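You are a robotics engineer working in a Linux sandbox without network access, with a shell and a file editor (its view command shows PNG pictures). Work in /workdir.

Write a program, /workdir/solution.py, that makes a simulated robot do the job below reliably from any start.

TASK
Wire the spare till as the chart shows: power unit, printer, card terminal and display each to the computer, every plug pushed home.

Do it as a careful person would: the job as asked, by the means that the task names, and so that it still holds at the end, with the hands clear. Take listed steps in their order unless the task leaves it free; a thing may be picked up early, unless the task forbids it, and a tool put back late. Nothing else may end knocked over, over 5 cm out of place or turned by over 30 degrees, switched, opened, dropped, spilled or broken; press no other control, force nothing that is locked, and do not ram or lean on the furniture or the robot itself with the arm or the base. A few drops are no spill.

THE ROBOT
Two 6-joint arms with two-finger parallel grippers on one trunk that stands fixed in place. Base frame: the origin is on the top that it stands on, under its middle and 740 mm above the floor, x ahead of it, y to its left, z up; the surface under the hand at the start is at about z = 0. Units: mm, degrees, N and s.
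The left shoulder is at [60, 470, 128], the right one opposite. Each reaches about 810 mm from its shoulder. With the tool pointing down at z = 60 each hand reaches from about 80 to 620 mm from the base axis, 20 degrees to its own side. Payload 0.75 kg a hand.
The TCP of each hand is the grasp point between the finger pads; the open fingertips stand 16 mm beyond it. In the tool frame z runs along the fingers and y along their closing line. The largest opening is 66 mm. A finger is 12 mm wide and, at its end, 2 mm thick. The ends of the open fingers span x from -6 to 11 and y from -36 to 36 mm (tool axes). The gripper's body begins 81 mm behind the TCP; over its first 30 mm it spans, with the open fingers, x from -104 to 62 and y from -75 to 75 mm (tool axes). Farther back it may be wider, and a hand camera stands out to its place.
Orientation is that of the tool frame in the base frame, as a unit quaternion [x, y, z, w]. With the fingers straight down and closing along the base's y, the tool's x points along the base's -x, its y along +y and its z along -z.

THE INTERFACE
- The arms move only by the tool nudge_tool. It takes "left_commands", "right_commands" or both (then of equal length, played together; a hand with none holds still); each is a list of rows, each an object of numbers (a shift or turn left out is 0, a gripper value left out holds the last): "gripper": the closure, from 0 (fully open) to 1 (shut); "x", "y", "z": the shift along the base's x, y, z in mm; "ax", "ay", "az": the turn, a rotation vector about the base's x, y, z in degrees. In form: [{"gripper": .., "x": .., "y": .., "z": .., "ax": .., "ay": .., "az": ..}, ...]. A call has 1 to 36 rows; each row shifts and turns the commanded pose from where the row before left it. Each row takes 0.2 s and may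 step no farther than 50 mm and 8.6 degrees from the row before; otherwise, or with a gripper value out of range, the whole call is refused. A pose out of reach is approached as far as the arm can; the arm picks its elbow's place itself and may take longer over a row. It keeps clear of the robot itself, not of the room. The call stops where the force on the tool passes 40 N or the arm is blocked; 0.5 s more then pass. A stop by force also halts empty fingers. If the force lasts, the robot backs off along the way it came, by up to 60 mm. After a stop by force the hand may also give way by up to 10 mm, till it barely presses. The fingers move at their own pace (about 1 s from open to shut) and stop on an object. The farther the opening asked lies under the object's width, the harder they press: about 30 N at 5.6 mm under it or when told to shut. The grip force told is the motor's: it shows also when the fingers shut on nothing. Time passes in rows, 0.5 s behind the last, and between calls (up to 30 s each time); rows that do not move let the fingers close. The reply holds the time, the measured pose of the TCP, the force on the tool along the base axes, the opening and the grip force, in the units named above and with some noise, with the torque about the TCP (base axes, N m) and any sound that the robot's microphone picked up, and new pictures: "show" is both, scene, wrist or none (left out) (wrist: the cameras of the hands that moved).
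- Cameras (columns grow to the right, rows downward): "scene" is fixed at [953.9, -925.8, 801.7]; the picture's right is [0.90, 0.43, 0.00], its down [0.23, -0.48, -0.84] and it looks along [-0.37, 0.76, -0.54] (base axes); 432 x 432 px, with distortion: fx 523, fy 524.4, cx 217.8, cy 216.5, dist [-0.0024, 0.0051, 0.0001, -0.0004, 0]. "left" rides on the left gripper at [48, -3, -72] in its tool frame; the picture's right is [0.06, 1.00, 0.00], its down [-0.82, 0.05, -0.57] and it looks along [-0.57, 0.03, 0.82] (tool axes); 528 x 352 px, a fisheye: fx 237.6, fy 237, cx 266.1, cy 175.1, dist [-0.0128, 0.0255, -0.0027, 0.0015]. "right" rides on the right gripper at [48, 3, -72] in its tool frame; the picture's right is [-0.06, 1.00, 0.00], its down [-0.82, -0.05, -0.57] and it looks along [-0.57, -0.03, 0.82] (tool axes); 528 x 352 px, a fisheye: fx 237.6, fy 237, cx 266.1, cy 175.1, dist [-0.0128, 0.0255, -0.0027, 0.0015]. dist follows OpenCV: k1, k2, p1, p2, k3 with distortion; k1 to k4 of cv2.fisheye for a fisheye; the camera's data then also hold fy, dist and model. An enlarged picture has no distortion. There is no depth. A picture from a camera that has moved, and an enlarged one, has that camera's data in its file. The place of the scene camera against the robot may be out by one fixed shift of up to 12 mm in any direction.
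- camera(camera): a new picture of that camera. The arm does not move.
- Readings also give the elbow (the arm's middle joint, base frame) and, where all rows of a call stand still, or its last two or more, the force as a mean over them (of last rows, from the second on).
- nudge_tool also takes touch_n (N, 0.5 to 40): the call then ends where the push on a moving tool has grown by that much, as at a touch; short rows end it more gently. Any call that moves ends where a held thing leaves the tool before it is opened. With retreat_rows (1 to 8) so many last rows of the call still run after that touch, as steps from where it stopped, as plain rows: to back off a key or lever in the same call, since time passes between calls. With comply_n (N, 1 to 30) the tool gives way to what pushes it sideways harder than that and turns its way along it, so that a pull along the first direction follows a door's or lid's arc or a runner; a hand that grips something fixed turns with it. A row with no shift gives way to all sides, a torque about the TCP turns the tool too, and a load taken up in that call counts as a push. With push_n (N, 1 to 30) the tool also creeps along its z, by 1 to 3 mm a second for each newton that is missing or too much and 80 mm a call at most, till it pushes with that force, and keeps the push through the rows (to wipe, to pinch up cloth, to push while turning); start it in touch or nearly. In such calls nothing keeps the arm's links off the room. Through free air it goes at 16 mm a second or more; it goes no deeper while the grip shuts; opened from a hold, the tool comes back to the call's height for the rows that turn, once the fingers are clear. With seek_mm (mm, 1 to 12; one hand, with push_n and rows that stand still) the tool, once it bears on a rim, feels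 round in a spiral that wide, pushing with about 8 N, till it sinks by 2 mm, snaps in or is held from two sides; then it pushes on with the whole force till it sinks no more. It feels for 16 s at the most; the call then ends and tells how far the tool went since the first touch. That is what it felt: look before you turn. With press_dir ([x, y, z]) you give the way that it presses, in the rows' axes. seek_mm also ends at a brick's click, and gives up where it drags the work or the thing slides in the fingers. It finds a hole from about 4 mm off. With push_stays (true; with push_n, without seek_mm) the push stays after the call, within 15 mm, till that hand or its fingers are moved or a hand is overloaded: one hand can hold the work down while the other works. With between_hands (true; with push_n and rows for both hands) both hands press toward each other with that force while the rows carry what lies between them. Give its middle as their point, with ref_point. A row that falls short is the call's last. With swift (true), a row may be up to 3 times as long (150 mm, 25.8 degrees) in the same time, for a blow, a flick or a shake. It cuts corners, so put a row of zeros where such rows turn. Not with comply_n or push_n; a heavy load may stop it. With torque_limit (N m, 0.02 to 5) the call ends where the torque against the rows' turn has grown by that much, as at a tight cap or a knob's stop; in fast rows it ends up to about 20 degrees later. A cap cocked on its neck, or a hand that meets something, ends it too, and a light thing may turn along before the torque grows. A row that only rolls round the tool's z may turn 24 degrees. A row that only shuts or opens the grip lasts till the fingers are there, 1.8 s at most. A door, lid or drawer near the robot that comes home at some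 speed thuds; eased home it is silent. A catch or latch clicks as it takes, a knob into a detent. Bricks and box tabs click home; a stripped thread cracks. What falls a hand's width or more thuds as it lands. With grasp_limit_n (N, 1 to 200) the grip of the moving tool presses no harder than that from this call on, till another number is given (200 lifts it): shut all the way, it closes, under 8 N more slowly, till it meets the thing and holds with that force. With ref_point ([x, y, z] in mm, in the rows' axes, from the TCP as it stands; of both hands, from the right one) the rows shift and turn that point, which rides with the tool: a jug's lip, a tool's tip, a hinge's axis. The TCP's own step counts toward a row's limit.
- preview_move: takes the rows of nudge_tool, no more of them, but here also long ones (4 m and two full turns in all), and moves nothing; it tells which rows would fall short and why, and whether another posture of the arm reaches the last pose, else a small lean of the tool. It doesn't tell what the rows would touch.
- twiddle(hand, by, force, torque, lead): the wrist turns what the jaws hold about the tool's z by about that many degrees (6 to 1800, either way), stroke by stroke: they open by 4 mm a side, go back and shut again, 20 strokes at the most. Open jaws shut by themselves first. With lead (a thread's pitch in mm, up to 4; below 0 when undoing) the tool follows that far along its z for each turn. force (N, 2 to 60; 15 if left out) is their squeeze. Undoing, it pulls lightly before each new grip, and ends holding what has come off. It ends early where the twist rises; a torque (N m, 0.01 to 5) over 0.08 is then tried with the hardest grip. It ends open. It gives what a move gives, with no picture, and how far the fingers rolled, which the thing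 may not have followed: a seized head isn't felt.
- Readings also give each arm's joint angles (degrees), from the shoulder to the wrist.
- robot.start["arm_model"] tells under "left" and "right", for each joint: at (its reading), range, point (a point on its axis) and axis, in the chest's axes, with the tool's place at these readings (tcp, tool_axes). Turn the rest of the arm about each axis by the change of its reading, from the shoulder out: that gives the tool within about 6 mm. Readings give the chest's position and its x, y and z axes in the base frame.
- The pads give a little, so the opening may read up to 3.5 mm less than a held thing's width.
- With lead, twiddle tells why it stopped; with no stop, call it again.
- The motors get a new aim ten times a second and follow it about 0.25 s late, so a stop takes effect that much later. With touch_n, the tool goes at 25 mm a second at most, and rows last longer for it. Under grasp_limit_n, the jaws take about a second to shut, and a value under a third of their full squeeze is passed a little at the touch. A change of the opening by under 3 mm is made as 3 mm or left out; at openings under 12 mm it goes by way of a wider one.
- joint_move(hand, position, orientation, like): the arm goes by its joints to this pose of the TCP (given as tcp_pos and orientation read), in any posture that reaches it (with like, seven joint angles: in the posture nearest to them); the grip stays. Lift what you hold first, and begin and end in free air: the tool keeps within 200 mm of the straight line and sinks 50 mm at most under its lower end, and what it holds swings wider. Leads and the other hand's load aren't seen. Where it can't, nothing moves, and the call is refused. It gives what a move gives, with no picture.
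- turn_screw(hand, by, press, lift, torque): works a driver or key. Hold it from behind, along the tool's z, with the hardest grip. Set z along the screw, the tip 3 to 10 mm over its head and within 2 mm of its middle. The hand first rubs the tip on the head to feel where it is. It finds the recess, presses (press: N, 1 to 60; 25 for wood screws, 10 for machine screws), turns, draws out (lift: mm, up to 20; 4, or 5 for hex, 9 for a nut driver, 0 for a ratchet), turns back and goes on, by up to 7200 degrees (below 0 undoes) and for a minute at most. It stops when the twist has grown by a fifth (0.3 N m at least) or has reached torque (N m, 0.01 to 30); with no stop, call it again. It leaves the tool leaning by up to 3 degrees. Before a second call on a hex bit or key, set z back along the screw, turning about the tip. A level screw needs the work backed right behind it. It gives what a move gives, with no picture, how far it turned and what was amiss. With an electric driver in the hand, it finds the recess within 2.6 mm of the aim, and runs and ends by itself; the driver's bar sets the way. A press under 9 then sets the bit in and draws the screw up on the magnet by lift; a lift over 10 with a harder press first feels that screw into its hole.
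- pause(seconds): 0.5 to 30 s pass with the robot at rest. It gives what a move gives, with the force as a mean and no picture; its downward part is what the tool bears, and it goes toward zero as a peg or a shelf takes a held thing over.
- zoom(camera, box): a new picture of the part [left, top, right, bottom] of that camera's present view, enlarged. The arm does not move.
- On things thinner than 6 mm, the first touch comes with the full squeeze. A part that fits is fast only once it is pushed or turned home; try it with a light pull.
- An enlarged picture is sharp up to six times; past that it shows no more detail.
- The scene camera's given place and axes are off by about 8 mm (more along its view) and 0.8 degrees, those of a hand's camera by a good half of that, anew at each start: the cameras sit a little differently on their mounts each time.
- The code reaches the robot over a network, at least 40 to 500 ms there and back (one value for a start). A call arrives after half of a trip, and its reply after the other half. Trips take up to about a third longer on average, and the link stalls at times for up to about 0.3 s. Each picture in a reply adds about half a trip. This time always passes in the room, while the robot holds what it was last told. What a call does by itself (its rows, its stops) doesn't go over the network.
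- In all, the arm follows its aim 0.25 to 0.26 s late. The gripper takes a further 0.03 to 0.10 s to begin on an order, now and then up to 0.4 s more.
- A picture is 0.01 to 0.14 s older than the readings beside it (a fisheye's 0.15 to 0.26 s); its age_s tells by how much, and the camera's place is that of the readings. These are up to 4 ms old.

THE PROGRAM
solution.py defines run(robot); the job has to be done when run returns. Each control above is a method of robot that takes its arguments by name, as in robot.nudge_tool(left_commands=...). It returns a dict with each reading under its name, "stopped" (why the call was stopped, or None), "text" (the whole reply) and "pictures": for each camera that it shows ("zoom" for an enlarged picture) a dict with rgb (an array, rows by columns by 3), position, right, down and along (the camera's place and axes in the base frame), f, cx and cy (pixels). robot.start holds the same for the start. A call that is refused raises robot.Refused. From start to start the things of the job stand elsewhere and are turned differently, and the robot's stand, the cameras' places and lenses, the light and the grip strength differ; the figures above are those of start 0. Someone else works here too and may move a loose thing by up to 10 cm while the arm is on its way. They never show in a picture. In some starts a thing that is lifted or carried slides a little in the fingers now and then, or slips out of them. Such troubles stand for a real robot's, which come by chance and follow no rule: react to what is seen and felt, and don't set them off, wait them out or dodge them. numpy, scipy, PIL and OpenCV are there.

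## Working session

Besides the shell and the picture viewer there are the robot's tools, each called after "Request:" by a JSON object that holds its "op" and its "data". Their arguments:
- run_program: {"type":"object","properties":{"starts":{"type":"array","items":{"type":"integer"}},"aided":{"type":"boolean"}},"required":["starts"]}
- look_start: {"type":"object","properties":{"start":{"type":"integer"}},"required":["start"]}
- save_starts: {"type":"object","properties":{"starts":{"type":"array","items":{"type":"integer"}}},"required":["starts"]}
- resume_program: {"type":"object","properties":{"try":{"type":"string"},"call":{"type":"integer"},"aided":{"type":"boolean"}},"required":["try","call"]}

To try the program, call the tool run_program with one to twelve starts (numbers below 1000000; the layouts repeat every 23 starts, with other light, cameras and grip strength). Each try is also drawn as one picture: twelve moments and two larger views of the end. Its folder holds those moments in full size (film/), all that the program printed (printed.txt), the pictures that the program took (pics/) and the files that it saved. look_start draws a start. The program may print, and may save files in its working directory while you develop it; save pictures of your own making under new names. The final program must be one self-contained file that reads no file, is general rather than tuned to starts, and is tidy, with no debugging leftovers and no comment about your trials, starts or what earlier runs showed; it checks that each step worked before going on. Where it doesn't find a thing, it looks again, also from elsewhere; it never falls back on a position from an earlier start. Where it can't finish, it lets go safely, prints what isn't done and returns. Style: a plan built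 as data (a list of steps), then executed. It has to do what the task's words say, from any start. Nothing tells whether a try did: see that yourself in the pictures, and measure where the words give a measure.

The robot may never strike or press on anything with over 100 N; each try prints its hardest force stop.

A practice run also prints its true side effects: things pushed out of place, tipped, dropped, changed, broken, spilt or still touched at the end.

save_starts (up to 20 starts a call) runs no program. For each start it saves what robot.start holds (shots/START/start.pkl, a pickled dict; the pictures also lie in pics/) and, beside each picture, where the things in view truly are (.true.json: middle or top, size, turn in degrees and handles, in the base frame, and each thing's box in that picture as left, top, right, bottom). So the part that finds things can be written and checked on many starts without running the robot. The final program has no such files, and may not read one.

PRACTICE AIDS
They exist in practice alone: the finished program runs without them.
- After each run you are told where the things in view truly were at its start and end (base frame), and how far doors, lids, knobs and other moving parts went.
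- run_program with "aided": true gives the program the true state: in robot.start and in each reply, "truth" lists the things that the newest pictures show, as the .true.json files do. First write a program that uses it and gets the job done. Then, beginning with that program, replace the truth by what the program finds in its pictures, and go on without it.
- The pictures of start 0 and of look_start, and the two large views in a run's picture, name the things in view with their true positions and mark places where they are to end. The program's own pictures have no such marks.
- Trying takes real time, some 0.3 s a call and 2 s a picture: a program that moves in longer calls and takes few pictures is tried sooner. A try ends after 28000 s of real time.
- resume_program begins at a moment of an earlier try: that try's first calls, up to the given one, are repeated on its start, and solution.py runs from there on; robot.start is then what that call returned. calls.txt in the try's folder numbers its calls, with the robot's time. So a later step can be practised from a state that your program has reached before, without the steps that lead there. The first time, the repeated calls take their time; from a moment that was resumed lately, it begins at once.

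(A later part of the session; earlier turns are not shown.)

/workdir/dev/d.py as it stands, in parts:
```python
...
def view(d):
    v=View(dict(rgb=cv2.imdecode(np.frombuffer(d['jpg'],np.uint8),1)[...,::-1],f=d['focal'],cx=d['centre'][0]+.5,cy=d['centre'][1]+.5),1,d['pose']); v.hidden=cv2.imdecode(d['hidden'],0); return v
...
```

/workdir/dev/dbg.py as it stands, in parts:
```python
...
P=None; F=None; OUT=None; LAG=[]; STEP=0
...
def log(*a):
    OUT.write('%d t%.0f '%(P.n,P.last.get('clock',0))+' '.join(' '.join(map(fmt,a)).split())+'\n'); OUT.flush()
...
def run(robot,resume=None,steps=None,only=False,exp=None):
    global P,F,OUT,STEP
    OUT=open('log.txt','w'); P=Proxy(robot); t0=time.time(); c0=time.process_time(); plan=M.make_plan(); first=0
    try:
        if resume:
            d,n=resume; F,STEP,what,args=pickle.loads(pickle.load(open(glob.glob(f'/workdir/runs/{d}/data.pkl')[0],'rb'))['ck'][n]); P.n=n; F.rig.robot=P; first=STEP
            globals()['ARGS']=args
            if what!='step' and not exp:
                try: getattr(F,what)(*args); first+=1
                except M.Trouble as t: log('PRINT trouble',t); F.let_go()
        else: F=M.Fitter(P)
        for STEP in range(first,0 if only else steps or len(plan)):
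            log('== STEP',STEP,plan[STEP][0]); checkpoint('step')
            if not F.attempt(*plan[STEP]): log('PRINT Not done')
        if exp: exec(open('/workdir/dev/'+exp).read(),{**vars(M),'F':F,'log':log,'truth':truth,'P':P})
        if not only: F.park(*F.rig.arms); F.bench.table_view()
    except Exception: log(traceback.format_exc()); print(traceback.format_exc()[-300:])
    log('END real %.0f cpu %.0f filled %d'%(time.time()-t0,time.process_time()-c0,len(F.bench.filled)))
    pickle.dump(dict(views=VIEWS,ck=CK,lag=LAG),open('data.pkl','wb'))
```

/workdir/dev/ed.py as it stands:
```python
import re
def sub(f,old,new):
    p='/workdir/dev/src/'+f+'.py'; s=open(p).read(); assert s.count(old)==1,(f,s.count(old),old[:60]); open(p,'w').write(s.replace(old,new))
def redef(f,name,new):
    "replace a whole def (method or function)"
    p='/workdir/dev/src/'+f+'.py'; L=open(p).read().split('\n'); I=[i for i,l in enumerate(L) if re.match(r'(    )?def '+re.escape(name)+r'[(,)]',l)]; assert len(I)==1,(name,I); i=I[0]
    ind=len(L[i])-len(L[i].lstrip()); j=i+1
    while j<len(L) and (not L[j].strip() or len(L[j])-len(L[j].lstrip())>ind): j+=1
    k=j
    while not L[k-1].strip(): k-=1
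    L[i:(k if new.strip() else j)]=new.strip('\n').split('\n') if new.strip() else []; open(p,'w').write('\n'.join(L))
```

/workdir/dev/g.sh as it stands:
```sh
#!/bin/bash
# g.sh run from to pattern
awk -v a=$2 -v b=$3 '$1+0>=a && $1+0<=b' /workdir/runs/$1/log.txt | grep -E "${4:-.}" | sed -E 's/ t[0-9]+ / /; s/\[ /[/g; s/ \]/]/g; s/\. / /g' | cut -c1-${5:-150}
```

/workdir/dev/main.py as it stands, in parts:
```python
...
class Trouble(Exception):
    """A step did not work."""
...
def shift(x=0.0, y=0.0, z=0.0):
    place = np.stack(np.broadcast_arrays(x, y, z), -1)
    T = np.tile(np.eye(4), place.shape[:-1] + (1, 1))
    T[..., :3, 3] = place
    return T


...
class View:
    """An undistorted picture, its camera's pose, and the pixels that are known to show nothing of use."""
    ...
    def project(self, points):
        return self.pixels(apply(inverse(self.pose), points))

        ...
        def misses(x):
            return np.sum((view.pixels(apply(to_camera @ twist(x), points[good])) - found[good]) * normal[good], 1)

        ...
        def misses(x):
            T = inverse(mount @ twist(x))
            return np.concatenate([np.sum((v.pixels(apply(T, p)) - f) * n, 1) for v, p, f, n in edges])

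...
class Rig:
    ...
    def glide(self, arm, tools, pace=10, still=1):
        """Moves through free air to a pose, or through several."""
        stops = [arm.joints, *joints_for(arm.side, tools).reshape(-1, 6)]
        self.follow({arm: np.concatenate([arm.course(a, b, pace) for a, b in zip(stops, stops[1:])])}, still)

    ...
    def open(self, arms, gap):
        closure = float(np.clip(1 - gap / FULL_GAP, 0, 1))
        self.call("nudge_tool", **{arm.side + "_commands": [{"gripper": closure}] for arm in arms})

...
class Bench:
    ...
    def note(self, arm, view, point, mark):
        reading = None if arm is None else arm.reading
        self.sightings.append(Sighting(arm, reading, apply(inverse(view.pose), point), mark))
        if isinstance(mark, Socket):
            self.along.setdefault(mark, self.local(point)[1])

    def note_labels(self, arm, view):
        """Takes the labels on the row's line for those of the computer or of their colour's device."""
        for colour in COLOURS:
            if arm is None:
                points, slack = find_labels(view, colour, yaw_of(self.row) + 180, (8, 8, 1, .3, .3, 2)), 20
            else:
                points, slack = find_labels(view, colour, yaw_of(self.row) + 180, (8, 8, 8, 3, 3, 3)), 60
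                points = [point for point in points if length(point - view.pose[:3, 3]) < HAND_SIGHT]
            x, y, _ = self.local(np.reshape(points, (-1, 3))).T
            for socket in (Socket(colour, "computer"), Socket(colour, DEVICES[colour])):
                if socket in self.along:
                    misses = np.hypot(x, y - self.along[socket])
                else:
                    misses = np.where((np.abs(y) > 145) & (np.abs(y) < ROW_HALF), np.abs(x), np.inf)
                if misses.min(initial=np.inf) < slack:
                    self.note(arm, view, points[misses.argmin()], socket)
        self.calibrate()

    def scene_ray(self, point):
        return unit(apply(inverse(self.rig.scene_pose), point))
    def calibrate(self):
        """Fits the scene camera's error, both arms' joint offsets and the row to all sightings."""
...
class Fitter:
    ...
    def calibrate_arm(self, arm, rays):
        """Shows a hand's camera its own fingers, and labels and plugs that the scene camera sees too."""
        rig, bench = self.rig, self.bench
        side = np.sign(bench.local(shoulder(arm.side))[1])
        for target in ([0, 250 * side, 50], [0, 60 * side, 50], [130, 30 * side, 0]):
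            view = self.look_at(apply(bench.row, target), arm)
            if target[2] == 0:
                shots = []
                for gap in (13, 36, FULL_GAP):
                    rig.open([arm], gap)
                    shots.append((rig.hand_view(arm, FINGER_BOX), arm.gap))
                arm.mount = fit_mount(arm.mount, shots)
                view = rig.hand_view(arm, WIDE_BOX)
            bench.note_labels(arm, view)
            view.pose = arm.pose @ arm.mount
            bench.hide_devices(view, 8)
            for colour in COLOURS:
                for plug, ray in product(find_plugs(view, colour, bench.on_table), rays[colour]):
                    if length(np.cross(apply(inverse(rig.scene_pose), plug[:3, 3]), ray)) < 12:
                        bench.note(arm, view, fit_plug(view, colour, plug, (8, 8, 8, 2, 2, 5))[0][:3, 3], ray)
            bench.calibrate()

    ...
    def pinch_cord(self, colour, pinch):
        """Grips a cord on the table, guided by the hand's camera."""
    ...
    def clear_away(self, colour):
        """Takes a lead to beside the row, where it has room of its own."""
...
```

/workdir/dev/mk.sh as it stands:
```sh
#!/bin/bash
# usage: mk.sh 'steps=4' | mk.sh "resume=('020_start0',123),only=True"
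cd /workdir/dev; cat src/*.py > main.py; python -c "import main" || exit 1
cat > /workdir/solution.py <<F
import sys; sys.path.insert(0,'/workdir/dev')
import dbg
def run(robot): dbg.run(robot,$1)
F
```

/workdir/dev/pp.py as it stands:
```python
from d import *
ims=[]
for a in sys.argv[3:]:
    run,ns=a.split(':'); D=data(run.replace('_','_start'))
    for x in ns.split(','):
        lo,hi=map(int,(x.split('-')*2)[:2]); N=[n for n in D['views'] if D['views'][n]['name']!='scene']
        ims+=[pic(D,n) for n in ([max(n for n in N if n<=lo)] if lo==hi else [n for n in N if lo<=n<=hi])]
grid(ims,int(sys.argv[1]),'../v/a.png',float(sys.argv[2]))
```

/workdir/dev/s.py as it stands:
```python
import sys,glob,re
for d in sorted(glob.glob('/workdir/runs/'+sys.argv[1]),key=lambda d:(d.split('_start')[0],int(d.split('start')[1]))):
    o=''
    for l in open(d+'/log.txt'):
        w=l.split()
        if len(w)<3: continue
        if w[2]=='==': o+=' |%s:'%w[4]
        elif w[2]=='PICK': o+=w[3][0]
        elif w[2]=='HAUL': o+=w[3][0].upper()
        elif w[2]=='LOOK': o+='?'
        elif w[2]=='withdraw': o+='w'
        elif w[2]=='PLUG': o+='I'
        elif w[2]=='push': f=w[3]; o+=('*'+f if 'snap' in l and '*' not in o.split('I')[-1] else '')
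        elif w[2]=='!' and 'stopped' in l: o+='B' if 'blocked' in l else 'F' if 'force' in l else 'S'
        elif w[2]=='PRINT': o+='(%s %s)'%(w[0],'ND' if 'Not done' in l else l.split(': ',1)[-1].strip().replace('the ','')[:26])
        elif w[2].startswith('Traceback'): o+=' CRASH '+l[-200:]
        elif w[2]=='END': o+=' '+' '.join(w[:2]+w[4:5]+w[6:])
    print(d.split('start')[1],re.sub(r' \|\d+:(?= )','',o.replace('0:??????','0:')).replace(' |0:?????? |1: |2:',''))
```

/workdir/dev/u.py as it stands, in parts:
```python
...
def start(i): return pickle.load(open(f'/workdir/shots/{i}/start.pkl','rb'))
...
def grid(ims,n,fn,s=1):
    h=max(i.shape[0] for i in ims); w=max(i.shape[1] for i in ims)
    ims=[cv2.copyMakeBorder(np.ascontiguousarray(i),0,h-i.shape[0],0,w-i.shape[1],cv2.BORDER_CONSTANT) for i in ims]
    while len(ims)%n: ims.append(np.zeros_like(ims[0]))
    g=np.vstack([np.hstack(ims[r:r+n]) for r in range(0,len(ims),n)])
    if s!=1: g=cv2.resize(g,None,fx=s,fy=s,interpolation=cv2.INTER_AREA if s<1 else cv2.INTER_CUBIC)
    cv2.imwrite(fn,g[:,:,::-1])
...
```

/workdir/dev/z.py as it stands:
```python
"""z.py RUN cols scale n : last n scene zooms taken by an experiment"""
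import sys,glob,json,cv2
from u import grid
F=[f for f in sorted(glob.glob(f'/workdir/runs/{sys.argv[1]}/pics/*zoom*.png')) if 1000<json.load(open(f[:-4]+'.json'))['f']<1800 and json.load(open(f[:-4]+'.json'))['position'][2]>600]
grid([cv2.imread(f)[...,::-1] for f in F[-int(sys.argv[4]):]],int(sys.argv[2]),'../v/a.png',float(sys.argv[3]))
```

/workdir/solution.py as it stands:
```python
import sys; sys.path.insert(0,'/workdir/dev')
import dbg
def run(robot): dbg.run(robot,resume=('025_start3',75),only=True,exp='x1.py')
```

```bash
cd /workdir/dev && python - <<'E'
from ed import *
sub('d_bench','''                    self.note(arm, view, points[misses.argmin()], socket)
        self.calibrate()
''','''                    self.note(arm, view, points[misses.argmin()], socket)
        self.calibrate()
        view.pose = self.rig.scene_pose if arm is None else arm.pose @ arm.mount
''')
sub('f_job','''            view.pose = arm.pose @ arm.mount
''','')
E
cat > x1.py <<'E'
b=F.bench; rig=F.rig
def shot(p):
    uv=View(rig.scene,1,rig.scene_pose).project(np.array(p,float)); u,v=np.clip(uv,85,347).astype(int).tolist(); P.zoom(camera='scene',box=[u-85,v-85,u+85,v+85])
def haul(c,h):
    arm=h.pinch.arm; log('H',h.pinch.spot,h.lay); F.pinch_cord(c,h.pinch); T=lambda:[520,-380,30]
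    shot(T()); t=h.pinch.lift[1]; rig.glide(arm,t)
    for k in (1,2,3): rig.glide(arm,shift((580-h.pinch.spot[0])*k/3,-100*k,HH*k/3)@t,10,2); shot(T())
    rig.open([arm],20); rig.glide(arm,shift(z=100)@arm.pose)
    raise Trouble('x')
F.haul=haul; HH=20
try: F.clear_away('green')
except Trouble as t: log('T',str(t))
del F.haul
E
grep CK ../runs/026_start{1,17}/log.txt | cut -d/ -f3- | tr '\n' ' '; ./mk.sh "resume=('025_start3',75),only=True,exp='x1.py'"
```

```text
026_start1/log.txt:0 t0 CK step 026_start1/log.txt:51 t57 CK step 026_start1/log.txt:73 t102 CK step 026_start17/log.txt:0 t0 CK step 026_start17/log.txt:50 t58 CK step 026_start17/log.txt:74 t103 CK step 
```

```bash
cd /workdir/dev && ./mk.sh "steps=1,exp='x1.py'"
```

```text
(no output)
```

Request:
{"op": "run_program", "data": {"starts": [1,3,17], "aided": true}}

```text
start 1: the program ran to its end; ended at 106 s after 94 calls; force stops 0; side effects: none; picture: runs/028_start1/film.png
truly, at the start (base frame, mm): red lead middle [459.0, 217.0, 3.0]; red plug middle [515.0, 109.0, 6.0], turned -147.0 degrees; red plug middle [475.0, 82.0, 6.0], turned -147.0 degrees; blue lead middle [642.0, 111.0, 3.0]; blue plug middle [617.0, -18.0, 6.0], turned 158.0 degrees; blue plug middle [572.0, -1.0, 6.0], turned 158.0 degrees; yellow lead middle [554.0, -330.0, 4.0]; yellow plug middle [526.0, -197.0, 6.0], turned 20.0 degrees; yellow plug middle [483.0, -219.0, 6.0], turned 20.0 degrees; green lead middle [586.0, -346.0, 3.0]; green plug middle [626.0, -220.0, 6.0], turned -7.0 degrees; green plug middle [579.0, -215.0, 6.0], turned -5.0 degrees; wiring chart middle [150.0, 80.0, 210.0], turned 92.0 degrees
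truly, at the end (base frame, mm): red lead middle [459.0, 217.0, 3.0]; red plug middle [515.0, 109.0, 6.0], turned -147.0 degrees; red plug middle [475.0, 82.0, 6.0], turned -147.0 degrees; blue lead middle [642.0, 111.0, 3.0]; blue plug middle [617.0, -18.0, 6.0], turned 158.0 degrees; blue plug middle [572.0, -1.0, 6.0], turned 158.0 degrees; yellow lead middle [532.0, -498.0, 4.0]; yellow plug middle [534.0, -367.0, 6.0], turned 5.0 degrees; yellow plug middle [503.0, -368.0, 6.0], turned 6.0 degrees; green lead middle [577.0, -657.0, 3.0]; green plug middle [622.0, -535.0, 6.0], turned -2.0 degrees; green plug middle [581.0, -528.0, 6.0], turned -26.0 degrees

start 3: the program ran to its end; ended at 100 s after 92 calls; force stops 0; side effects: none; picture: runs/028_start3/film.png
truly, at the start (base frame, mm): red lead middle [459.0, 30.0, 3.0]; red plug middle [511.0, -83.0, 6.0], turned -153.0 degrees; red plug middle [468.0, -105.0, 6.0], turned -153.0 degrees; blue lead middle [600.0, 164.0, 3.0]; blue plug middle [626.0, 34.0, 6.0], turned -179.0 degrees; blue plug middle [578.0, 33.0, 6.0], turned -179.0 degrees; yellow lead middle [475.0, -337.0, 4.0]; yellow plug middle [499.0, -207.0, 6.0], turned -5.0 degrees; yellow plug middle [452.0, -205.0, 6.0], turned 0.0 degrees; green lead middle [545.0, -327.0, 4.0]; green plug middle [619.0, -219.0, 6.0], turned -26.0 degrees; green plug middle [578.0, -198.0, 6.0], turned -19.0 degrees; wiring chart middle [173.0, -184.0, 210.0], turned 77.0 degrees
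truly, at the end (base frame, mm): red lead middle [459.0, 30.0, 3.0]; red plug middle [511.0, -83.0, 6.0], turned -153.0 degrees; red plug middle [468.0, -105.0, 6.0], turned -153.0 degrees; blue lead middle [600.0, 164.0, 3.0]; blue plug middle [626.0, 34.0, 6.0], turned -179.0 degrees; blue plug middle [578.0, 33.0, 6.0], turned -179.0 degrees; yellow lead middle [488.0, -461.0, 4.0]; yellow plug middle [512.0, -342.0, 6.0], turned 2.0 degrees; yellow plug middle [466.0, -318.0, 6.0], turned 2.0 degrees; green lead middle [525.0, -612.0, 3.0]; green plug middle [611.0, -521.0, 6.0], turned -17.0 degrees; green plug middle [537.0, -465.0, 6.0], turned -24.0 degrees

start 17: the program ran to its end; ended at 103 s after 88 calls; force stops 0; side effects: none; picture: runs/028_start17/film.png
truly, at the start (base frame, mm): red lead middle [474.0, 147.0, 3.0]; red plug middle [533.0, 29.0, 6.0], turned -164.0 degrees; red plug middle [487.0, 16.0, 6.0], turned -164.0 degrees; blue lead middle [671.0, 183.0, -1.0]; blue plug middle [629.0, 58.0, 6.0], turned 151.0 degrees; blue plug middle [587.0, 81.0, 6.0], turned 151.0 degrees; yellow lead middle [519.0, -315.0, 4.0]; yellow plug middle [526.0, -181.0, 6.0], turned 3.0 degrees; yellow plug middle [477.0, -188.0, 6.0], turned 10.0 degrees; green lead middle [532.0, -260.0, 3.0]; green plug middle [622.0, -165.0, 6.0], turned -34.0 degrees; green plug middle [583.0, -137.0, 6.0], turned -33.0 degrees; wiring chart middle [184.0, 61.0, 210.0], turned 75.0 degrees
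truly, at the end (base frame, mm): red lead middle [474.0, 147.0, 3.0]; red plug middle [533.0, 29.0, 6.0], turned -164.0 degrees; red plug middle [487.0, 16.0, 6.0], turned -164.0 degrees; blue lead middle [671.0, 183.0, -1.0]; blue plug middle [629.0, 58.0, 6.0], turned 151.0 degrees; blue plug middle [587.0, 81.0, 6.0], turned 151.0 degrees; yellow lead middle [563.0, -439.0, 6.0]; yellow plug middle [526.0, -315.0, 6.0], turned 9.0 degrees; yellow plug middle [508.0, -319.0, 6.0], turned 20.0 degrees; green lead middle [586.0, -555.0, 4.0]; green plug middle [599.0, -438.0, 6.0], turned 10.0 degrees; green plug middle [575.0, -414.0, 6.0], turned -3.0 degrees
```

```bash
cd /workdir/dev && python s.py '028*'; python z.py '028*' 4 .8 12
```

```text
1  |0:? 94 t105 126 10 filled 0
3  92 t99 118 10 filled 0
17  88 t102 122 10 filled 0
```

View /workdir/v/a.png

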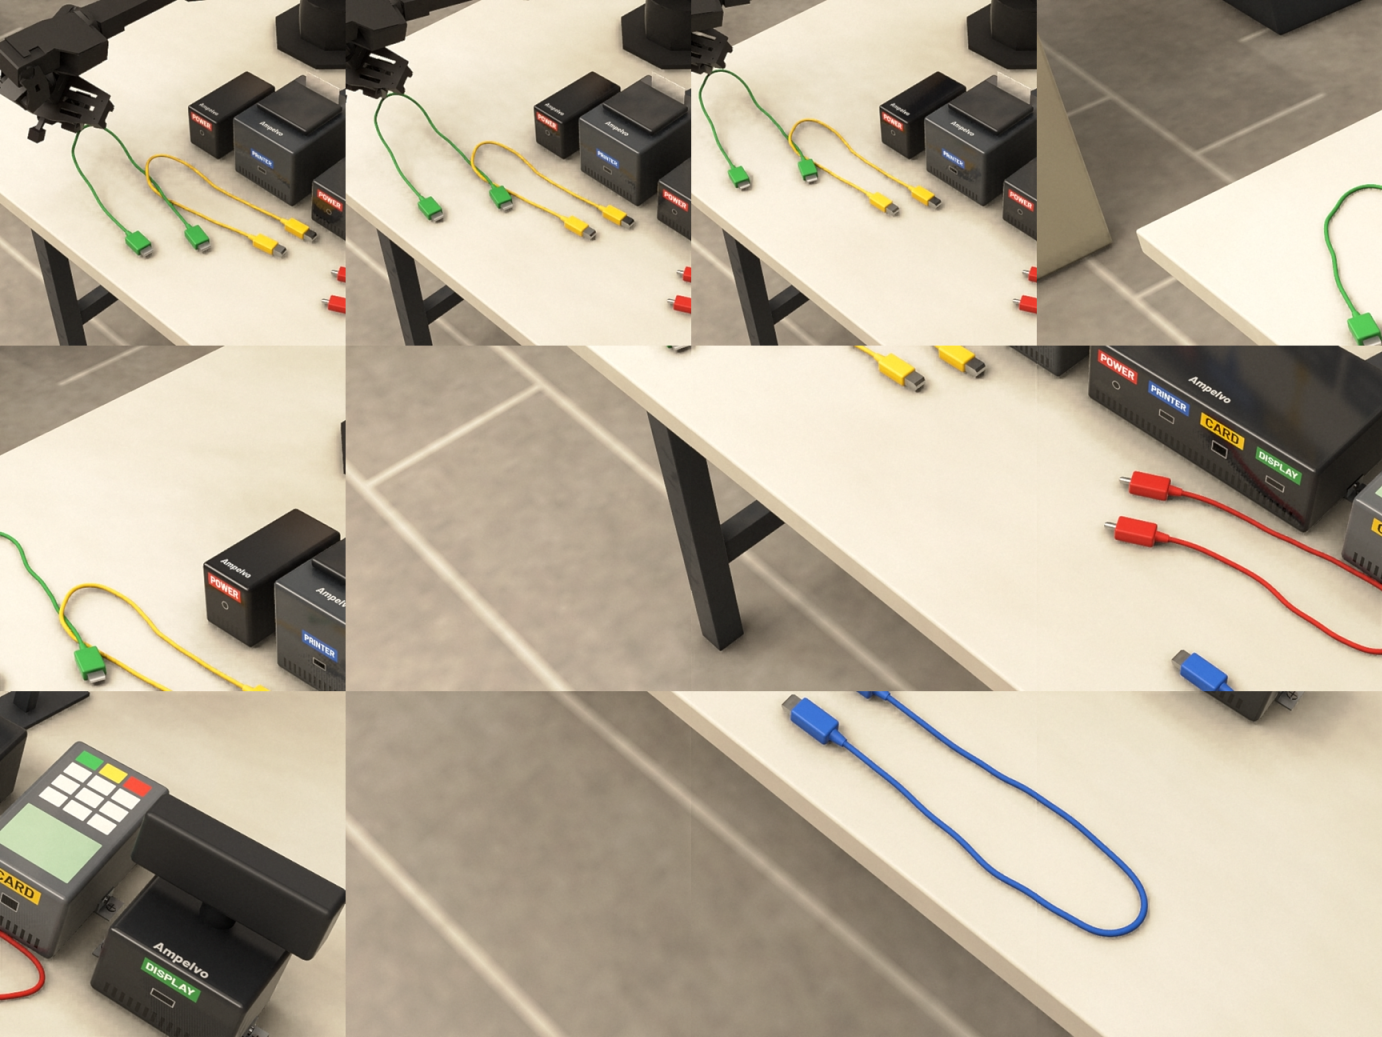

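```bash
cd /workdir/dev && cat > x1.py <<'E'
b=F.bench; rig=F.rig
def shot(p):
    uv=View(rig.scene,1,rig.scene_pose).project(np.array(p,float)); h=int(rig.scene['f']*.17); u,v=np.clip(uv,h,432-h).astype(int).tolist(); cv2.imwrite('s_%04d.png'%P.n,P.zoom(camera='scene',box=[u-h,v-h,u+h,v+h])['pictures']['zoom']['rgb'][...,::-1])
def haul(c,h):
    arm=h.pinch.arm; log('H',h.pinch.spot,h.lay); F.pinch_cord(c,h.pinch); T=lambda:[520,-290,70]
    rig.glide(arm,h.pinch.lift[1])
    for t in h.pinch.lift[2:]: rig.glide(arm,t,18,5); shot(T())
    rig.glide(arm,shift(-30,0,70)@t,18,8); shot(T())
    raise Trouble('x')
F.haul=haul
g=[t['centre'] for t in P.start['truth'] if t['name']=='green lead'][0]
try: F.clear_away('green' if abs(g[1]+260)<9 else 'yellow')
except Trouble as t: log('T',str(t))
del F.haul
raise Exception('stop')
E
cat > z.py <<'E'
"""z.py RUN cols scale: pictures saved by an experiment"""
import sys,glob,cv2
from u import grid
grid([cv2.imread(f)[...,::-1] for f in sorted(glob.glob(f'/workdir/runs/{sys.argv[1]}/s_*.png'))],int(sys.argv[2]),'../v/a.png',float(sys.argv[3]))
E
sed -i 's/; print(traceback.format_exc()\[-300:\])//' dbg.py; ./mk.sh "steps=1,exp='x1.py'"
```

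```text
(no output)
```

Request:
{"op": "run_program", "data": {"starts": [1,3,17], "aided": true}}

```text
start 1: the program ran to its end; ended at 95 s after 79 calls; force stops 0; side effects: spare yellow lead is still touched; picture: runs/029_start1/film.png
truly, at the start (base frame, mm): red lead middle [459.0, 217.0, 3.0]; red plug middle [515.0, 109.0, 6.0], turned -147.0 degrees; red plug middle [475.0, 82.0, 6.0], turned -147.0 degrees; blue lead middle [642.0, 111.0, 3.0]; blue plug middle [617.0, -18.0, 6.0], turned 158.0 degrees; blue plug middle [572.0, -1.0, 6.0], turned 158.0 degrees; yellow lead middle [554.0, -330.0, 4.0]; yellow plug middle [526.0, -197.0, 6.0], turned 20.0 degrees; yellow plug middle [483.0, -219.0, 6.0], turned 20.0 degrees; green lead middle [586.0, -346.0, 3.0]; green plug middle [626.0, -220.0, 6.0], turned -7.0 degrees; green plug middle [579.0, -215.0, 6.0], turned -5.0 degrees; wiring chart middle [150.0, 80.0, 210.0], turned 92.0 degrees
truly, at the end (base frame, mm): red lead middle [459.0, 217.0, 3.0]; red plug middle [515.0, 109.0, 6.0], turned -147.0 degrees; red plug middle [475.0, 82.0, 6.0], turned -147.0 degrees; blue lead middle [642.0, 111.0, 3.0]; blue plug middle [617.0, -18.0, 6.0], turned 158.0 degrees; blue plug middle [572.0, -1.0, 6.0], turned 158.0 degrees; yellow lead middle [498.0, -323.0, 267.0]; yellow plug middle [526.0, -310.0, 138.0], turned 28.0 degrees; yellow plug middle [470.0, -336.0, 133.0], turned 24.0 degrees; green lead middle [581.0, -356.0, 3.0]; green plug middle [626.0, -223.0, 6.0], turned -4.0 degrees; green plug middle [560.0, -230.0, 6.0], turned -9.0 degrees

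start 3: the program ran to its end; ended at 81 s after 72 calls; force stops 1, the hardest at 62 N; side effects: none; picture: runs/029_start3/film.png
truly, at the start (base frame, mm): red lead middle [459.0, 30.0, 3.0]; red plug middle [511.0, -83.0, 6.0], turned -153.0 degrees; red plug middle [468.0, -105.0, 6.0], turned -153.0 degrees; blue lead middle [600.0, 164.0, 3.0]; blue plug middle [626.0, 34.0, 6.0], turned -179.0 degrees; blue plug middle [578.0, 33.0, 6.0], turned -179.0 degrees; yellow lead middle [475.0, -337.0, 4.0]; yellow plug middle [499.0, -207.0, 6.0], turned -5.0 degrees; yellow plug middle [452.0, -205.0, 6.0], turned 0.0 degrees; green lead middle [545.0, -327.0, 4.0]; green plug middle [619.0, -219.0, 6.0], turned -26.0 degrees; green plug middle [578.0, -198.0, 6.0], turned -19.0 degrees; wiring chart middle [173.0, -184.0, 210.0], turned 77.0 degrees
truly, at the end (base frame, mm): red lead middle [459.0, 30.0, 3.0]; red plug middle [511.0, -83.0, 6.0], turned -153.0 degrees; red plug middle [468.0, -105.0, 6.0], turned -153.0 degrees; blue lead middle [600.0, 164.0, 3.0]; blue plug middle [626.0, 34.0, 6.0], turned -179.0 degrees; blue plug middle [578.0, 33.0, 6.0], turned -179.0 degrees; yellow lead middle [475.0, -337.0, 4.0]; yellow plug middle [499.0, -207.0, 6.0], turned -5.0 degrees; yellow plug middle [452.0, -205.0, 6.0], turned 0.0 degrees; green lead middle [545.0, -327.0, 4.0]; green plug middle [619.0, -219.0, 6.0], turned -26.0 degrees; green plug middle [578.0, -198.0, 6.0], turned -19.0 degrees

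start 17: the program ran to its end; ended at 96 s after 77 calls; force stops 0; side effects: spare green lead is still touched; picture: runs/029_start17/film.png
truly, at the start (base frame, mm): red lead middle [474.0, 147.0, 3.0]; red plug middle [533.0, 29.0, 6.0], turned -164.0 degrees; red plug middle [487.0, 16.0, 6.0], turned -164.0 degrees; blue lead middle [671.0, 183.0, -1.0]; blue plug middle [629.0, 58.0, 6.0], turned 151.0 degrees; blue plug middle [587.0, 81.0, 6.0], turned 151.0 degrees; yellow lead middle [519.0, -315.0, 4.0]; yellow plug middle [526.0, -181.0, 6.0], turned 3.0 degrees; yellow plug middle [477.0, -188.0, 6.0], turned 10.0 degrees; green lead middle [532.0, -260.0, 3.0]; green plug middle [622.0, -165.0, 6.0], turned -34.0 degrees; green plug middle [583.0, -137.0, 6.0], turned -33.0 degrees; wiring chart middle [184.0, 61.0, 210.0], turned 75.0 degrees
truly, at the end (base frame, mm): red lead middle [474.0, 147.0, 3.0]; red plug middle [533.0, 29.0, 6.0], turned -164.0 degrees; red plug middle [487.0, 16.0, 6.0], turned -164.0 degrees; blue lead middle [671.0, 183.0, -1.0]; blue plug middle [629.0, 58.0, 6.0], turned 151.0 degrees; blue plug middle [587.0, 81.0, 6.0], turned 151.0 degrees; yellow lead middle [584.0, -299.0, 3.0]; yellow plug middle [521.0, -180.0, 6.0], turned 39.0 degrees; yellow plug middle [502.0, -199.0, 6.0], turned 27.0 degrees; green lead middle [515.0, -253.0, 274.0]; green plug middle [556.0, -263.0, 144.0], turned -58.0 degrees; green plug middle [505.0, -234.0, 146.0], turned -59.0 degrees
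```

```bash
cd /workdir/dev && python z.py '029*' 4 .75
```

```text
(no output)
```

View /workdir/v/a.png

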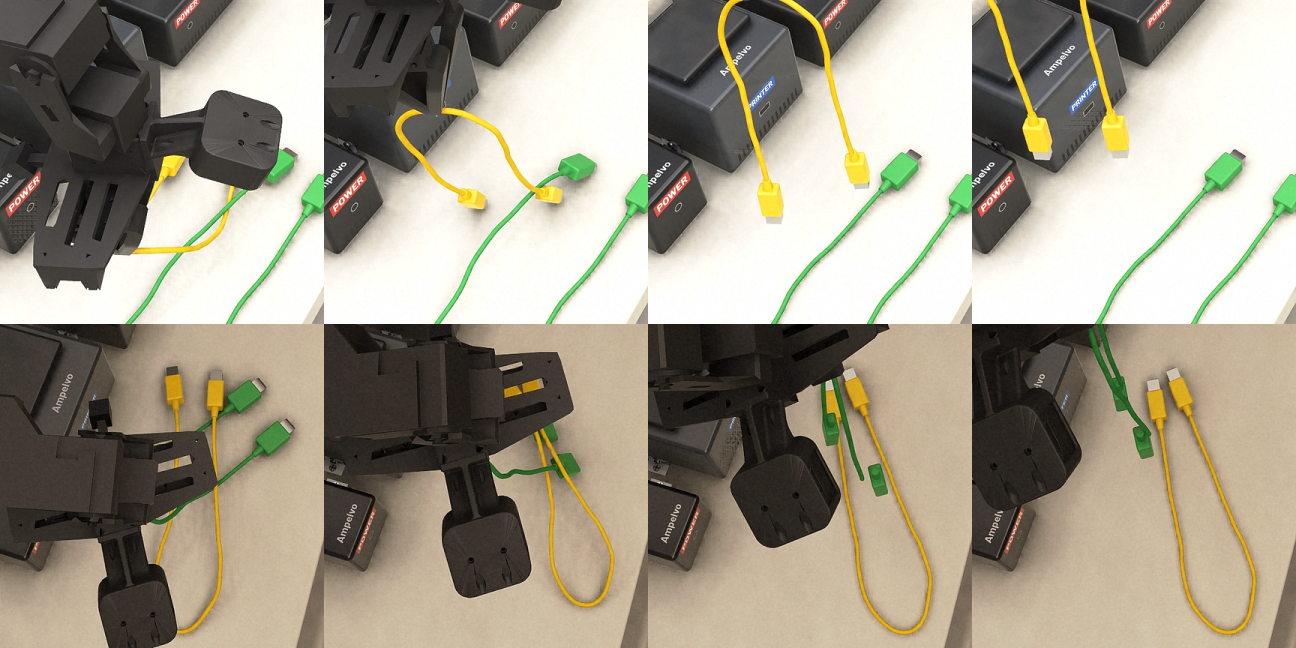

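```bash
cd /workdir/dev && tail -12 ../runs/029_start3/log.txt | head -4 | cut -c1-200; ./g.sh 025_start3 560 750 'PICK|PLUG|hold|enter|push|withdraw|!|PRINT' 110 | awk 'NR<14 || /withdraw|PLUG|!|PRINT/'; ./g.sh 025_start0 905 911 . 130; python pp.py 5 .62 025_3:575-600
```

```text
51 t55 cal 33 [ 4.7 2.5 14.5 -0.4 0.6 0.2 -0.4 0.1 -0.2 0.6 -0.9 0.6 -0.3 0.1 -0.1 1.8 -0.9 0.4] [ 431.1 -102.8 0.4] [-310.3 -195.1 179.8 300.3]
51 t55 cal 39 [ 4.1 3.3 17.7 -0.3 0.7 0.3 -0.6 0.1 -0.2 0.6 -0.8 0.7 -0.7 0.1 -0. 1.7 -0.5 0.3] [ 428.9 -103.4 0.2] [-310.7 -195.1 179.7 300. ]
51 t55 chart [ 186.1 -188.2 0. 0. 0. -13.9]
53 t63 cal 39 [ 4.1 3.3 17.7 -0.3 0.7 0.3 -0.6 0.1 -0.2 0.6 -0.8 0.7 -0.7 0.1 -0. 1.7 -0.5 0.3] [ 428.9 -103.4 0.2] [-310.7 -195.1 179.7 300. ]
564 enter 0 [-0.3 1.7 -0.]
565 enter 3 [-0.2 2 -0.3]
566 enter 6 [-0.2 1.9 -0.3]
567 enter 9 [-0.3 2 -0.3]
567 withdraw True [-0.3 2 -0.3]
571 hold [-10.3 0.4 5.8 13.4 -3.6 1.9] gap 19.80 ([506 159 6 145 90.] [474 -23 37 -179 93.])
574 hold [-10.3 0.4 5.8 13.3 -3.5 2.] gap 19.80 ([506 159 6 145 90.] [464 -20 36 -180 89.])
584 enter 0 [-0.2 0.5 0.3]
585 enter 3 [0.5 1 0.3]
586 enter 6 [1.9 0.8 0.6]
587 enter 9 [2.1 0.6 0.6]
589 withdraw True [-15.4 9.1 0.]
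593 hold [-10.3 0.3 5.7 14.7 -3.4 1.7] gap 19.80 ([506 159 6 144 90.] [472 -22 36 179 91.])
607 withdraw True [-14.5 11.3 -1.6]
633 withdraw True [-6.7 5.7 0.3]
649 withdraw True [-0.4 3.8 -0.7]
668 withdraw True [-30.3 26.2 0.9]
670 PRINT Setback in trying to connect the display: the plug did not snap home
702 PLUG right (green computer)
725 ! stopped in row 2 (right hand): the force on the tool passed its limit at 40 N (the readings are from aft
730 ! stopped in row 2 (right hand): the force on the tool passed its limit at 40 N (the readings are from aft
738 withdraw True [-4.1 7.2 15.5]
742 PRINT Setback in trying to connect the display: the plug is not in the fingers
906 plugfit ([478.4 202.2 6 0.3 1.5 157.6] 0.94 0.94)
910 ! stopped in row 2 (left hand): the force on the tool passed its limit at 40 N (the readings are from after the stop); the com
910 PRINT Setback in trying to connect the card terminal: stopped in row 2 (left hand): the force on the tool passed its limit at 
```

View /workdir/v/a.png

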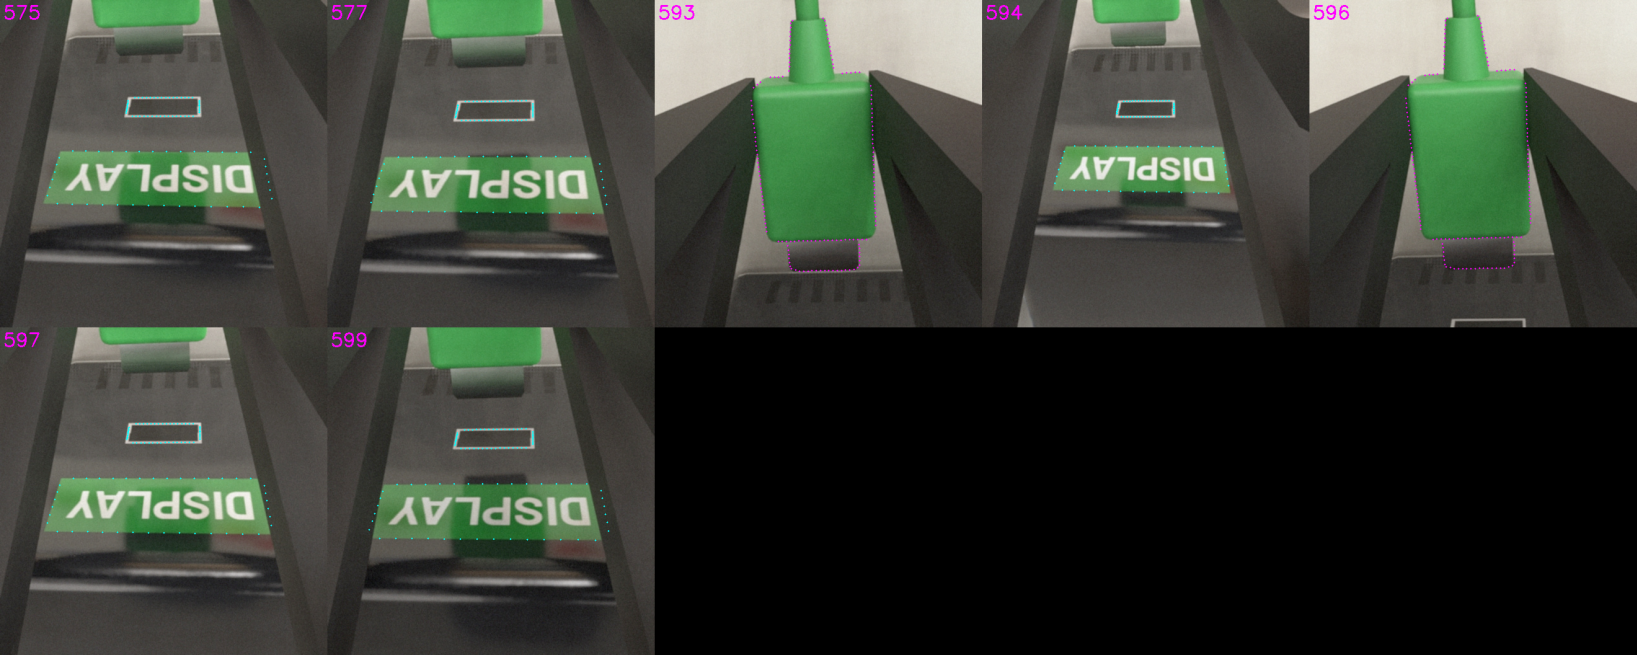

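```bash
cd /workdir/dev && grep -E ' (H|T|!|cord) ' ../runs/029_start3/log.txt | cut -c1-130; ./g.sh 025_start3 525 564 'PICK|PLUG|hold|near|enter' 110;  ./g.sh 025_start3 577 740 'near|enter|push|withdraw|!|PICK' 90 | sed 's/enter/e/; s/near/n/' | tr '\n' ';' | cut -c1-2600
```

```text
62 t63 H [ 483.5 -439.7 2. ] [ 390.1 -523.6 0. 0. 0. 165.2]
67 t74 cord [2. 4. 0.] 0.84
72 t81 ! stopped in row 3 (right hand): the force on the tool passed its limit at 62 N (the readings are from after the stop); the
72 t81 T stopped in row 3 (right hand): the force on the tool passed its limit at 62 N (the readings are from after the stop); the
526 PICK right green [468 1 199.] [-9 0 8 -10 -9.]
542 hold [-10.6 0.3 6 10.2 -4.8 0.2] gap 20.10 ([509 162 6 162 90.] [463 5 38 -170 91.])
542 PLUG right (green computer)
547 hold [-10.7 0.4 6 10.1 -5.1 0.3] gap 20.10 ([507 160 6 151 90.] [473 -23 35 179 91.])
550 hold [-10.6 0.4 6 10.1 -5.2 0.3] gap 20.10 ([507 160 6 151 90.] [467 -22 37 -180 90.])
554 near [-6.2 -0.5 -0.4]
555 near [-3.3 0.9 -0.1]
556 near [-1.9 1.3 0.3]
557 near [-9.4 -1.3 13.1]
558 near [-6.5 -1.3 2.1]
559 near [-3.9 0.5 -1.3]
560 near [-1.4 0.5 -0.6]
561 near [-7.2 -0.4 0.5]
562 near [-6.1 0.3 0.3]
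563 near [-1.5 0.2 0.1]
564 enter 0 [-0.3 1.7 -0.]
578 n [-4.7 -1.2 -0.3];579 n [-2.9 0.6 0.1];580 n [-1.6 0.4 0.6];581 n [-8.6 -0.6 0.6];582 n [-6 2 -0.7];583 n [-2.5 0.2 -0.3];584 e 0 [-0.2 0.5 0.3];585 e 3 [0.5 1 0.3];586 e 6 [1.9 0.8 0.6];587 e 9 [2.1 0.6 0.6];589 withdraw True [-15.4 9.1 0.];600 n [-6.5 -0.3 1.2];601 n [-3.5 0.3 1.4];602 e 0 [-0.3 1 0.5];603 e 3 [-0.2 1.2 0.5];604 e 6 [-0.2 1.1 0.6];605 e 9 [2 -0 0.5];607 withdraw True [-14.5 11.3 -1.6];618 n [-5.2 -0 -1.1];619 n [-2.6 0.6 -2.3];620 n [-1.3 -0.6 -0.7];621 n [-8.3 1.5 -0.4];622 n [-5.1 -1.6 0.6];623 n [-2.9 0.3 -3.5];624 n [-2.1 1 -2.1];625 n [-8.3 1.3 -1.2];626 n [-6.6 0 0.6];627 n [-1.9 -0.1 2.4];628 e 0 [-0.3 0.6 1.7];629 e 3 [0.6 0.4 1.1];630 e 6 [1.4 0.4 1.2];631 e 9 [2.1 -0.1 0.3];633 withdraw True [-6.7 5.7 0.3];644 n [-6.5 2 -0.5];645 n [-3.8 0.9 -0.5];646 e 0 [-0.5 3.3 0.6];647 e 3 [-0.4 3.8 -1.2];648 e 6 [-0.3 3.9 -1.];649 e 9 [-0.4 3.8 -0.7];649 withdraw True [-0.4 3.8 -0.7];660 n [-6.5 -1.4 0.2];661 n [-3.2 -0.9 -0.5];662 e 0 [0.2 -0.7 0.2];663 e 3 [1.3 -0.4 0.2];664 e 6 [1.5 -0.3 0.2];665 e 9 [2.2 0 1.3];668 withdraw True [-30.3 26.2 0.9];686 PICK right green [470 -24 184.] [-9 0 8 -5 0.];714 n [-6.9 -0 0.];715 n [-2.4 -0.2 0.3];716 e 0 [0.8 0.2 0.4];717 e 3 [1.4 0.7 0.7];718 e 6 [2.5 0.5 1.5];719 e 9 [3 0.3 1.6];720 push 8.00 [3.1 0.4 1.6 -0.2 -2.7 -0.] [2.2 -6.3 4.];721 push 12.00 [3.2 0.4 1.5 -0.4 -2.7 -0.2] [16 1.5 -0.2];722 push 16.00 [3.2 0.5 1.5 -0.4 -2.6 -0.3] [13.9 -4.1 1.6];723 push 20.00 [4.4 0.6 6.2 -0.4 -4.8 -0.4] [5 -18.3 -1.5];724 push 20.00 [6 0.9 9.1 -0.5 -7.6 -0.6] [8.2 -16.2 1.5];725 ! stopped in row 2 (right hand): the force on the tool passed its limit at 40 N (the r;725 push 20.00 [6.4 1.2 9.2 -1.2 -6.4 -0.8] [-8.8 -10.2 1.6];726 push 14.00 [8.4 1 16 -0.6 -7.6 -0.9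] [-7.8 -26.2 5.6];727 push 14.00 [9.1 1 17.7 -0.5 -7.9 -0.7] [-0.8 -16.9 4.7];728 push 18.00 [13.7 1.2 23.1 -0.2 -8.1 -0.4] [8.2 -11 -1.2];729 push 18.00 [23.1 0.6 29.8 0.4 -8.5 1.3] [10 -7.1 -0.6];730 ! stopped in row 2 (right hand): the force on the tool passed its limit at 40 N (the r;730 push 18.00 [23.3 0.7 29.5 0.1 -8 0.9] [-13.2 -16.1 -0.1];731 push 14.00 [23.1 0.5 29.7 -0.3 -7.8 0.8] [15 -1.3 4.];732 push 18.00 [23.1 0.4 29.8 -0.4 -7.8 0.8] [16.4 -5.1 6.3];733 push 20.50 [23.1 0.4 29.7 -0.6 -7.7 0.9] [19.7 1.2 5.3];734 push 23.00 [26.8 0.3 38.9 -0.4 -9.9 0.9] [1.2 -21.6 -1.5];735 push 23.00 [26.9 0.6 38.6 -0.7 -8.9 0.9] [24.1 6 3.5];738 withdraw True [-4.1 7.2 15.5];
```

```bash
cd /workdir/dev && sed -n 68,74p ../runs/029_start3/calls.txt | cut -c1-420; grep -n "pinched" ../runs/029_start3/log.txt; grep -h -B1 -A1 'pop' ../runs/025_start3/log.txt | cut -c1-120; for r in 0 3 6 19; do awk '/PLUG/{printf "\n%s %s %s ",$4,$5,$6} / enter /{e=$0} /! snap/{s=1} / push /{if(s){sub(/.*enter/,"",e); p=$0; sub(/.*push/,"",p); sub(/\] \[.*/,"",p); printf "%s | %s",e,p; s=0}}' ../runs/025_start$r/log.txt | tr -s ' '; done; ls ../runs/029_start3/film | tail -3
```

```text
68 75.6 s nudge_tool
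69 77.9 s nudge_tool
70 78.9 s nudge_tool
71 80.0 s nudge_tool
72 81.1 s nudge_tool
31:70 t79 pinched 0.00 [8.8 6.9 9.9] [ 8.2 4.3 20.4]
1022 t1260 plugfit ([ 445.2 -256.4 7.5 0.4 6.3 131.3] 0.86 0.86)
1025 t1264 ! pop
1030 t1269 plugfit ([ 452.7 -270.9 37.5 4.5 -0.3 148.6] 0.85 0.55)

right (blue printer) 6 [3.1 0. 1.3] | 20.00 [10. -0.5 3. 0.1 -6.3 0.1
right (blue computer) 9 [ 3.2 0.5 -0.3] | 16.00 [ 7.6 0.8 0.6 -0.1 -3.5 0.1
right (red power 6 [ 3.4 0.2 -0.4] | 16.00 [ 9.5 0.3 -0.5 -0.2 -2.1 -0.3
right (red computer) 6 [ 3.9 0.1 -0.8] | 16.00 [10.2 -0.1 -0.9 -0.3 -2.7 0.3
left (green computer) 9 [ 3.3 -0.5 0.5] | 16.00 [ 9.8 -0.1 1.5 -0.1 -3.2 -0.5
left (green display) 9 [ 3.5 -0.1 0.7] | 12.00 [ 8.4 -0. 1.2 0.1 -3.6 0.1
left (yellow computer) 6 [ 4.4 0.4 -2.3] | 27.50 [14.3 -0.1 5.4 0.3 -6.4 -0.3
left (yellow card 3 [3. 0.6 0.9] | 16.00 [14.1 -0.5 0.9 0. -3.2 0. 
right (blue computer) 9 [2.8 0.1 0.3] | 16.00 [ 9.1 0. 0.6 -0.3 -3.5 -0.4
right (blue printer) 6 [ 3.6 -0.3 0.6] | 16.00 [10.5 -0.4 0.4 -0.1 -2.4 0.1
right (red power 3 [ 3.3 0.1 -0.1] | 12.00 [10.3 -0.2 -0.1 4.9 -2.4 0.3
right (red computer) 3 [ 3.5 0.1 -0.3] | 20.00 [ 9.9 -0. 0.2 0.3 -5.4 0.5
right (green computer) 
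right (green computer) 
right (yellow computer) 3 [ 4. -0.4 -0.5] | 12.00 [14.5 0.1 0.3 -0.1 -3.7 0.4
left (yellow card 3 [ 3.2 0.3 -0.6] | 16.00 [14. -0.1 -0.7 0.6 -1.8 0.1
right (red power 6 [ 3.3 -0.3 -0.2] | 12.00 [10.8 -0.3 -0.2 -0.1 -2.6 -0.1
right (red computer) 6 [ 4.5 -0.3 0. ] | 16.00 [10.3 -1.3 -0. -0.1 -3.1 0.1
left (green display) 9 [ 3.7 0.1 -0.3] | 20.00 [ 9.3 0.8 0.3 -0.1 -5.5 0.5
left (green computer) 9 [3. 0.1 0.3] | 16.00 [ 9.6 0.5 0.7 0.4 -3.5 -0.2
right (yellow computer) 3 [ 3.3 -0.5 0.2] | 16.00 [13.1 -0.4 1. -0.2 -3.8 0.2
left (yellow card 3 [3.1 0.1 0.1] | 20.00 [13.5 0.7 2.9 0. -7. -0.5
right (blue printer) 3 [ 3.3 -0.4 -1.3] | 16.00 [11.1 0.1 -1. -0.3 -2.1 -0.1
right (blue computer) 9 [ 3.6 0.2 -0.3] | 16.00 [10.2 -0. -0. -0.4 -2.9 -0.3
right (red computer) 6 [ 3.3 -0. -0.1] | 20.00 [10.5 0.1 0.4 0.4 -6. -0.3
right (red power 6 [ 3.3 -0.2 -0.7] | 16.00 [ 10.5 0. -0.5 -10. -2.5 -0.1
right (green computer) 9 [2.5 0.5 0. ] | 16.00 [ 8.8 0.5 0.3 -0.1 -3.1 -0.2
left (green display) 9 [ 3.2 -0.2 0.4] | 16.00 [ 9.6 0. 0.9 0.1 -3.8 0.2
right (yellow computer) 0 [ 3.9 0. -0. ] | 12.00 [15.7 0.2 -0.1 -0. -2.1 -0.1
left (yellow card 3 [ 3.4 -0.5 0.9] | 12.00 [12.5 -0.1 0.9 0.4 -1.8 -0. 09_73s.png
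10_79s.png
11_81s.png
```

```bash
cd /workdir/dev && python - <<'E'
import cv2,glob
from u import grid
grid([cv2.imread(f)[...,::-1] for f in sorted(glob.glob('../runs/029_start3/film/*.png'))[-2:]],2,'../v/a.png',1.2)
E
```

```text
(no output)
```

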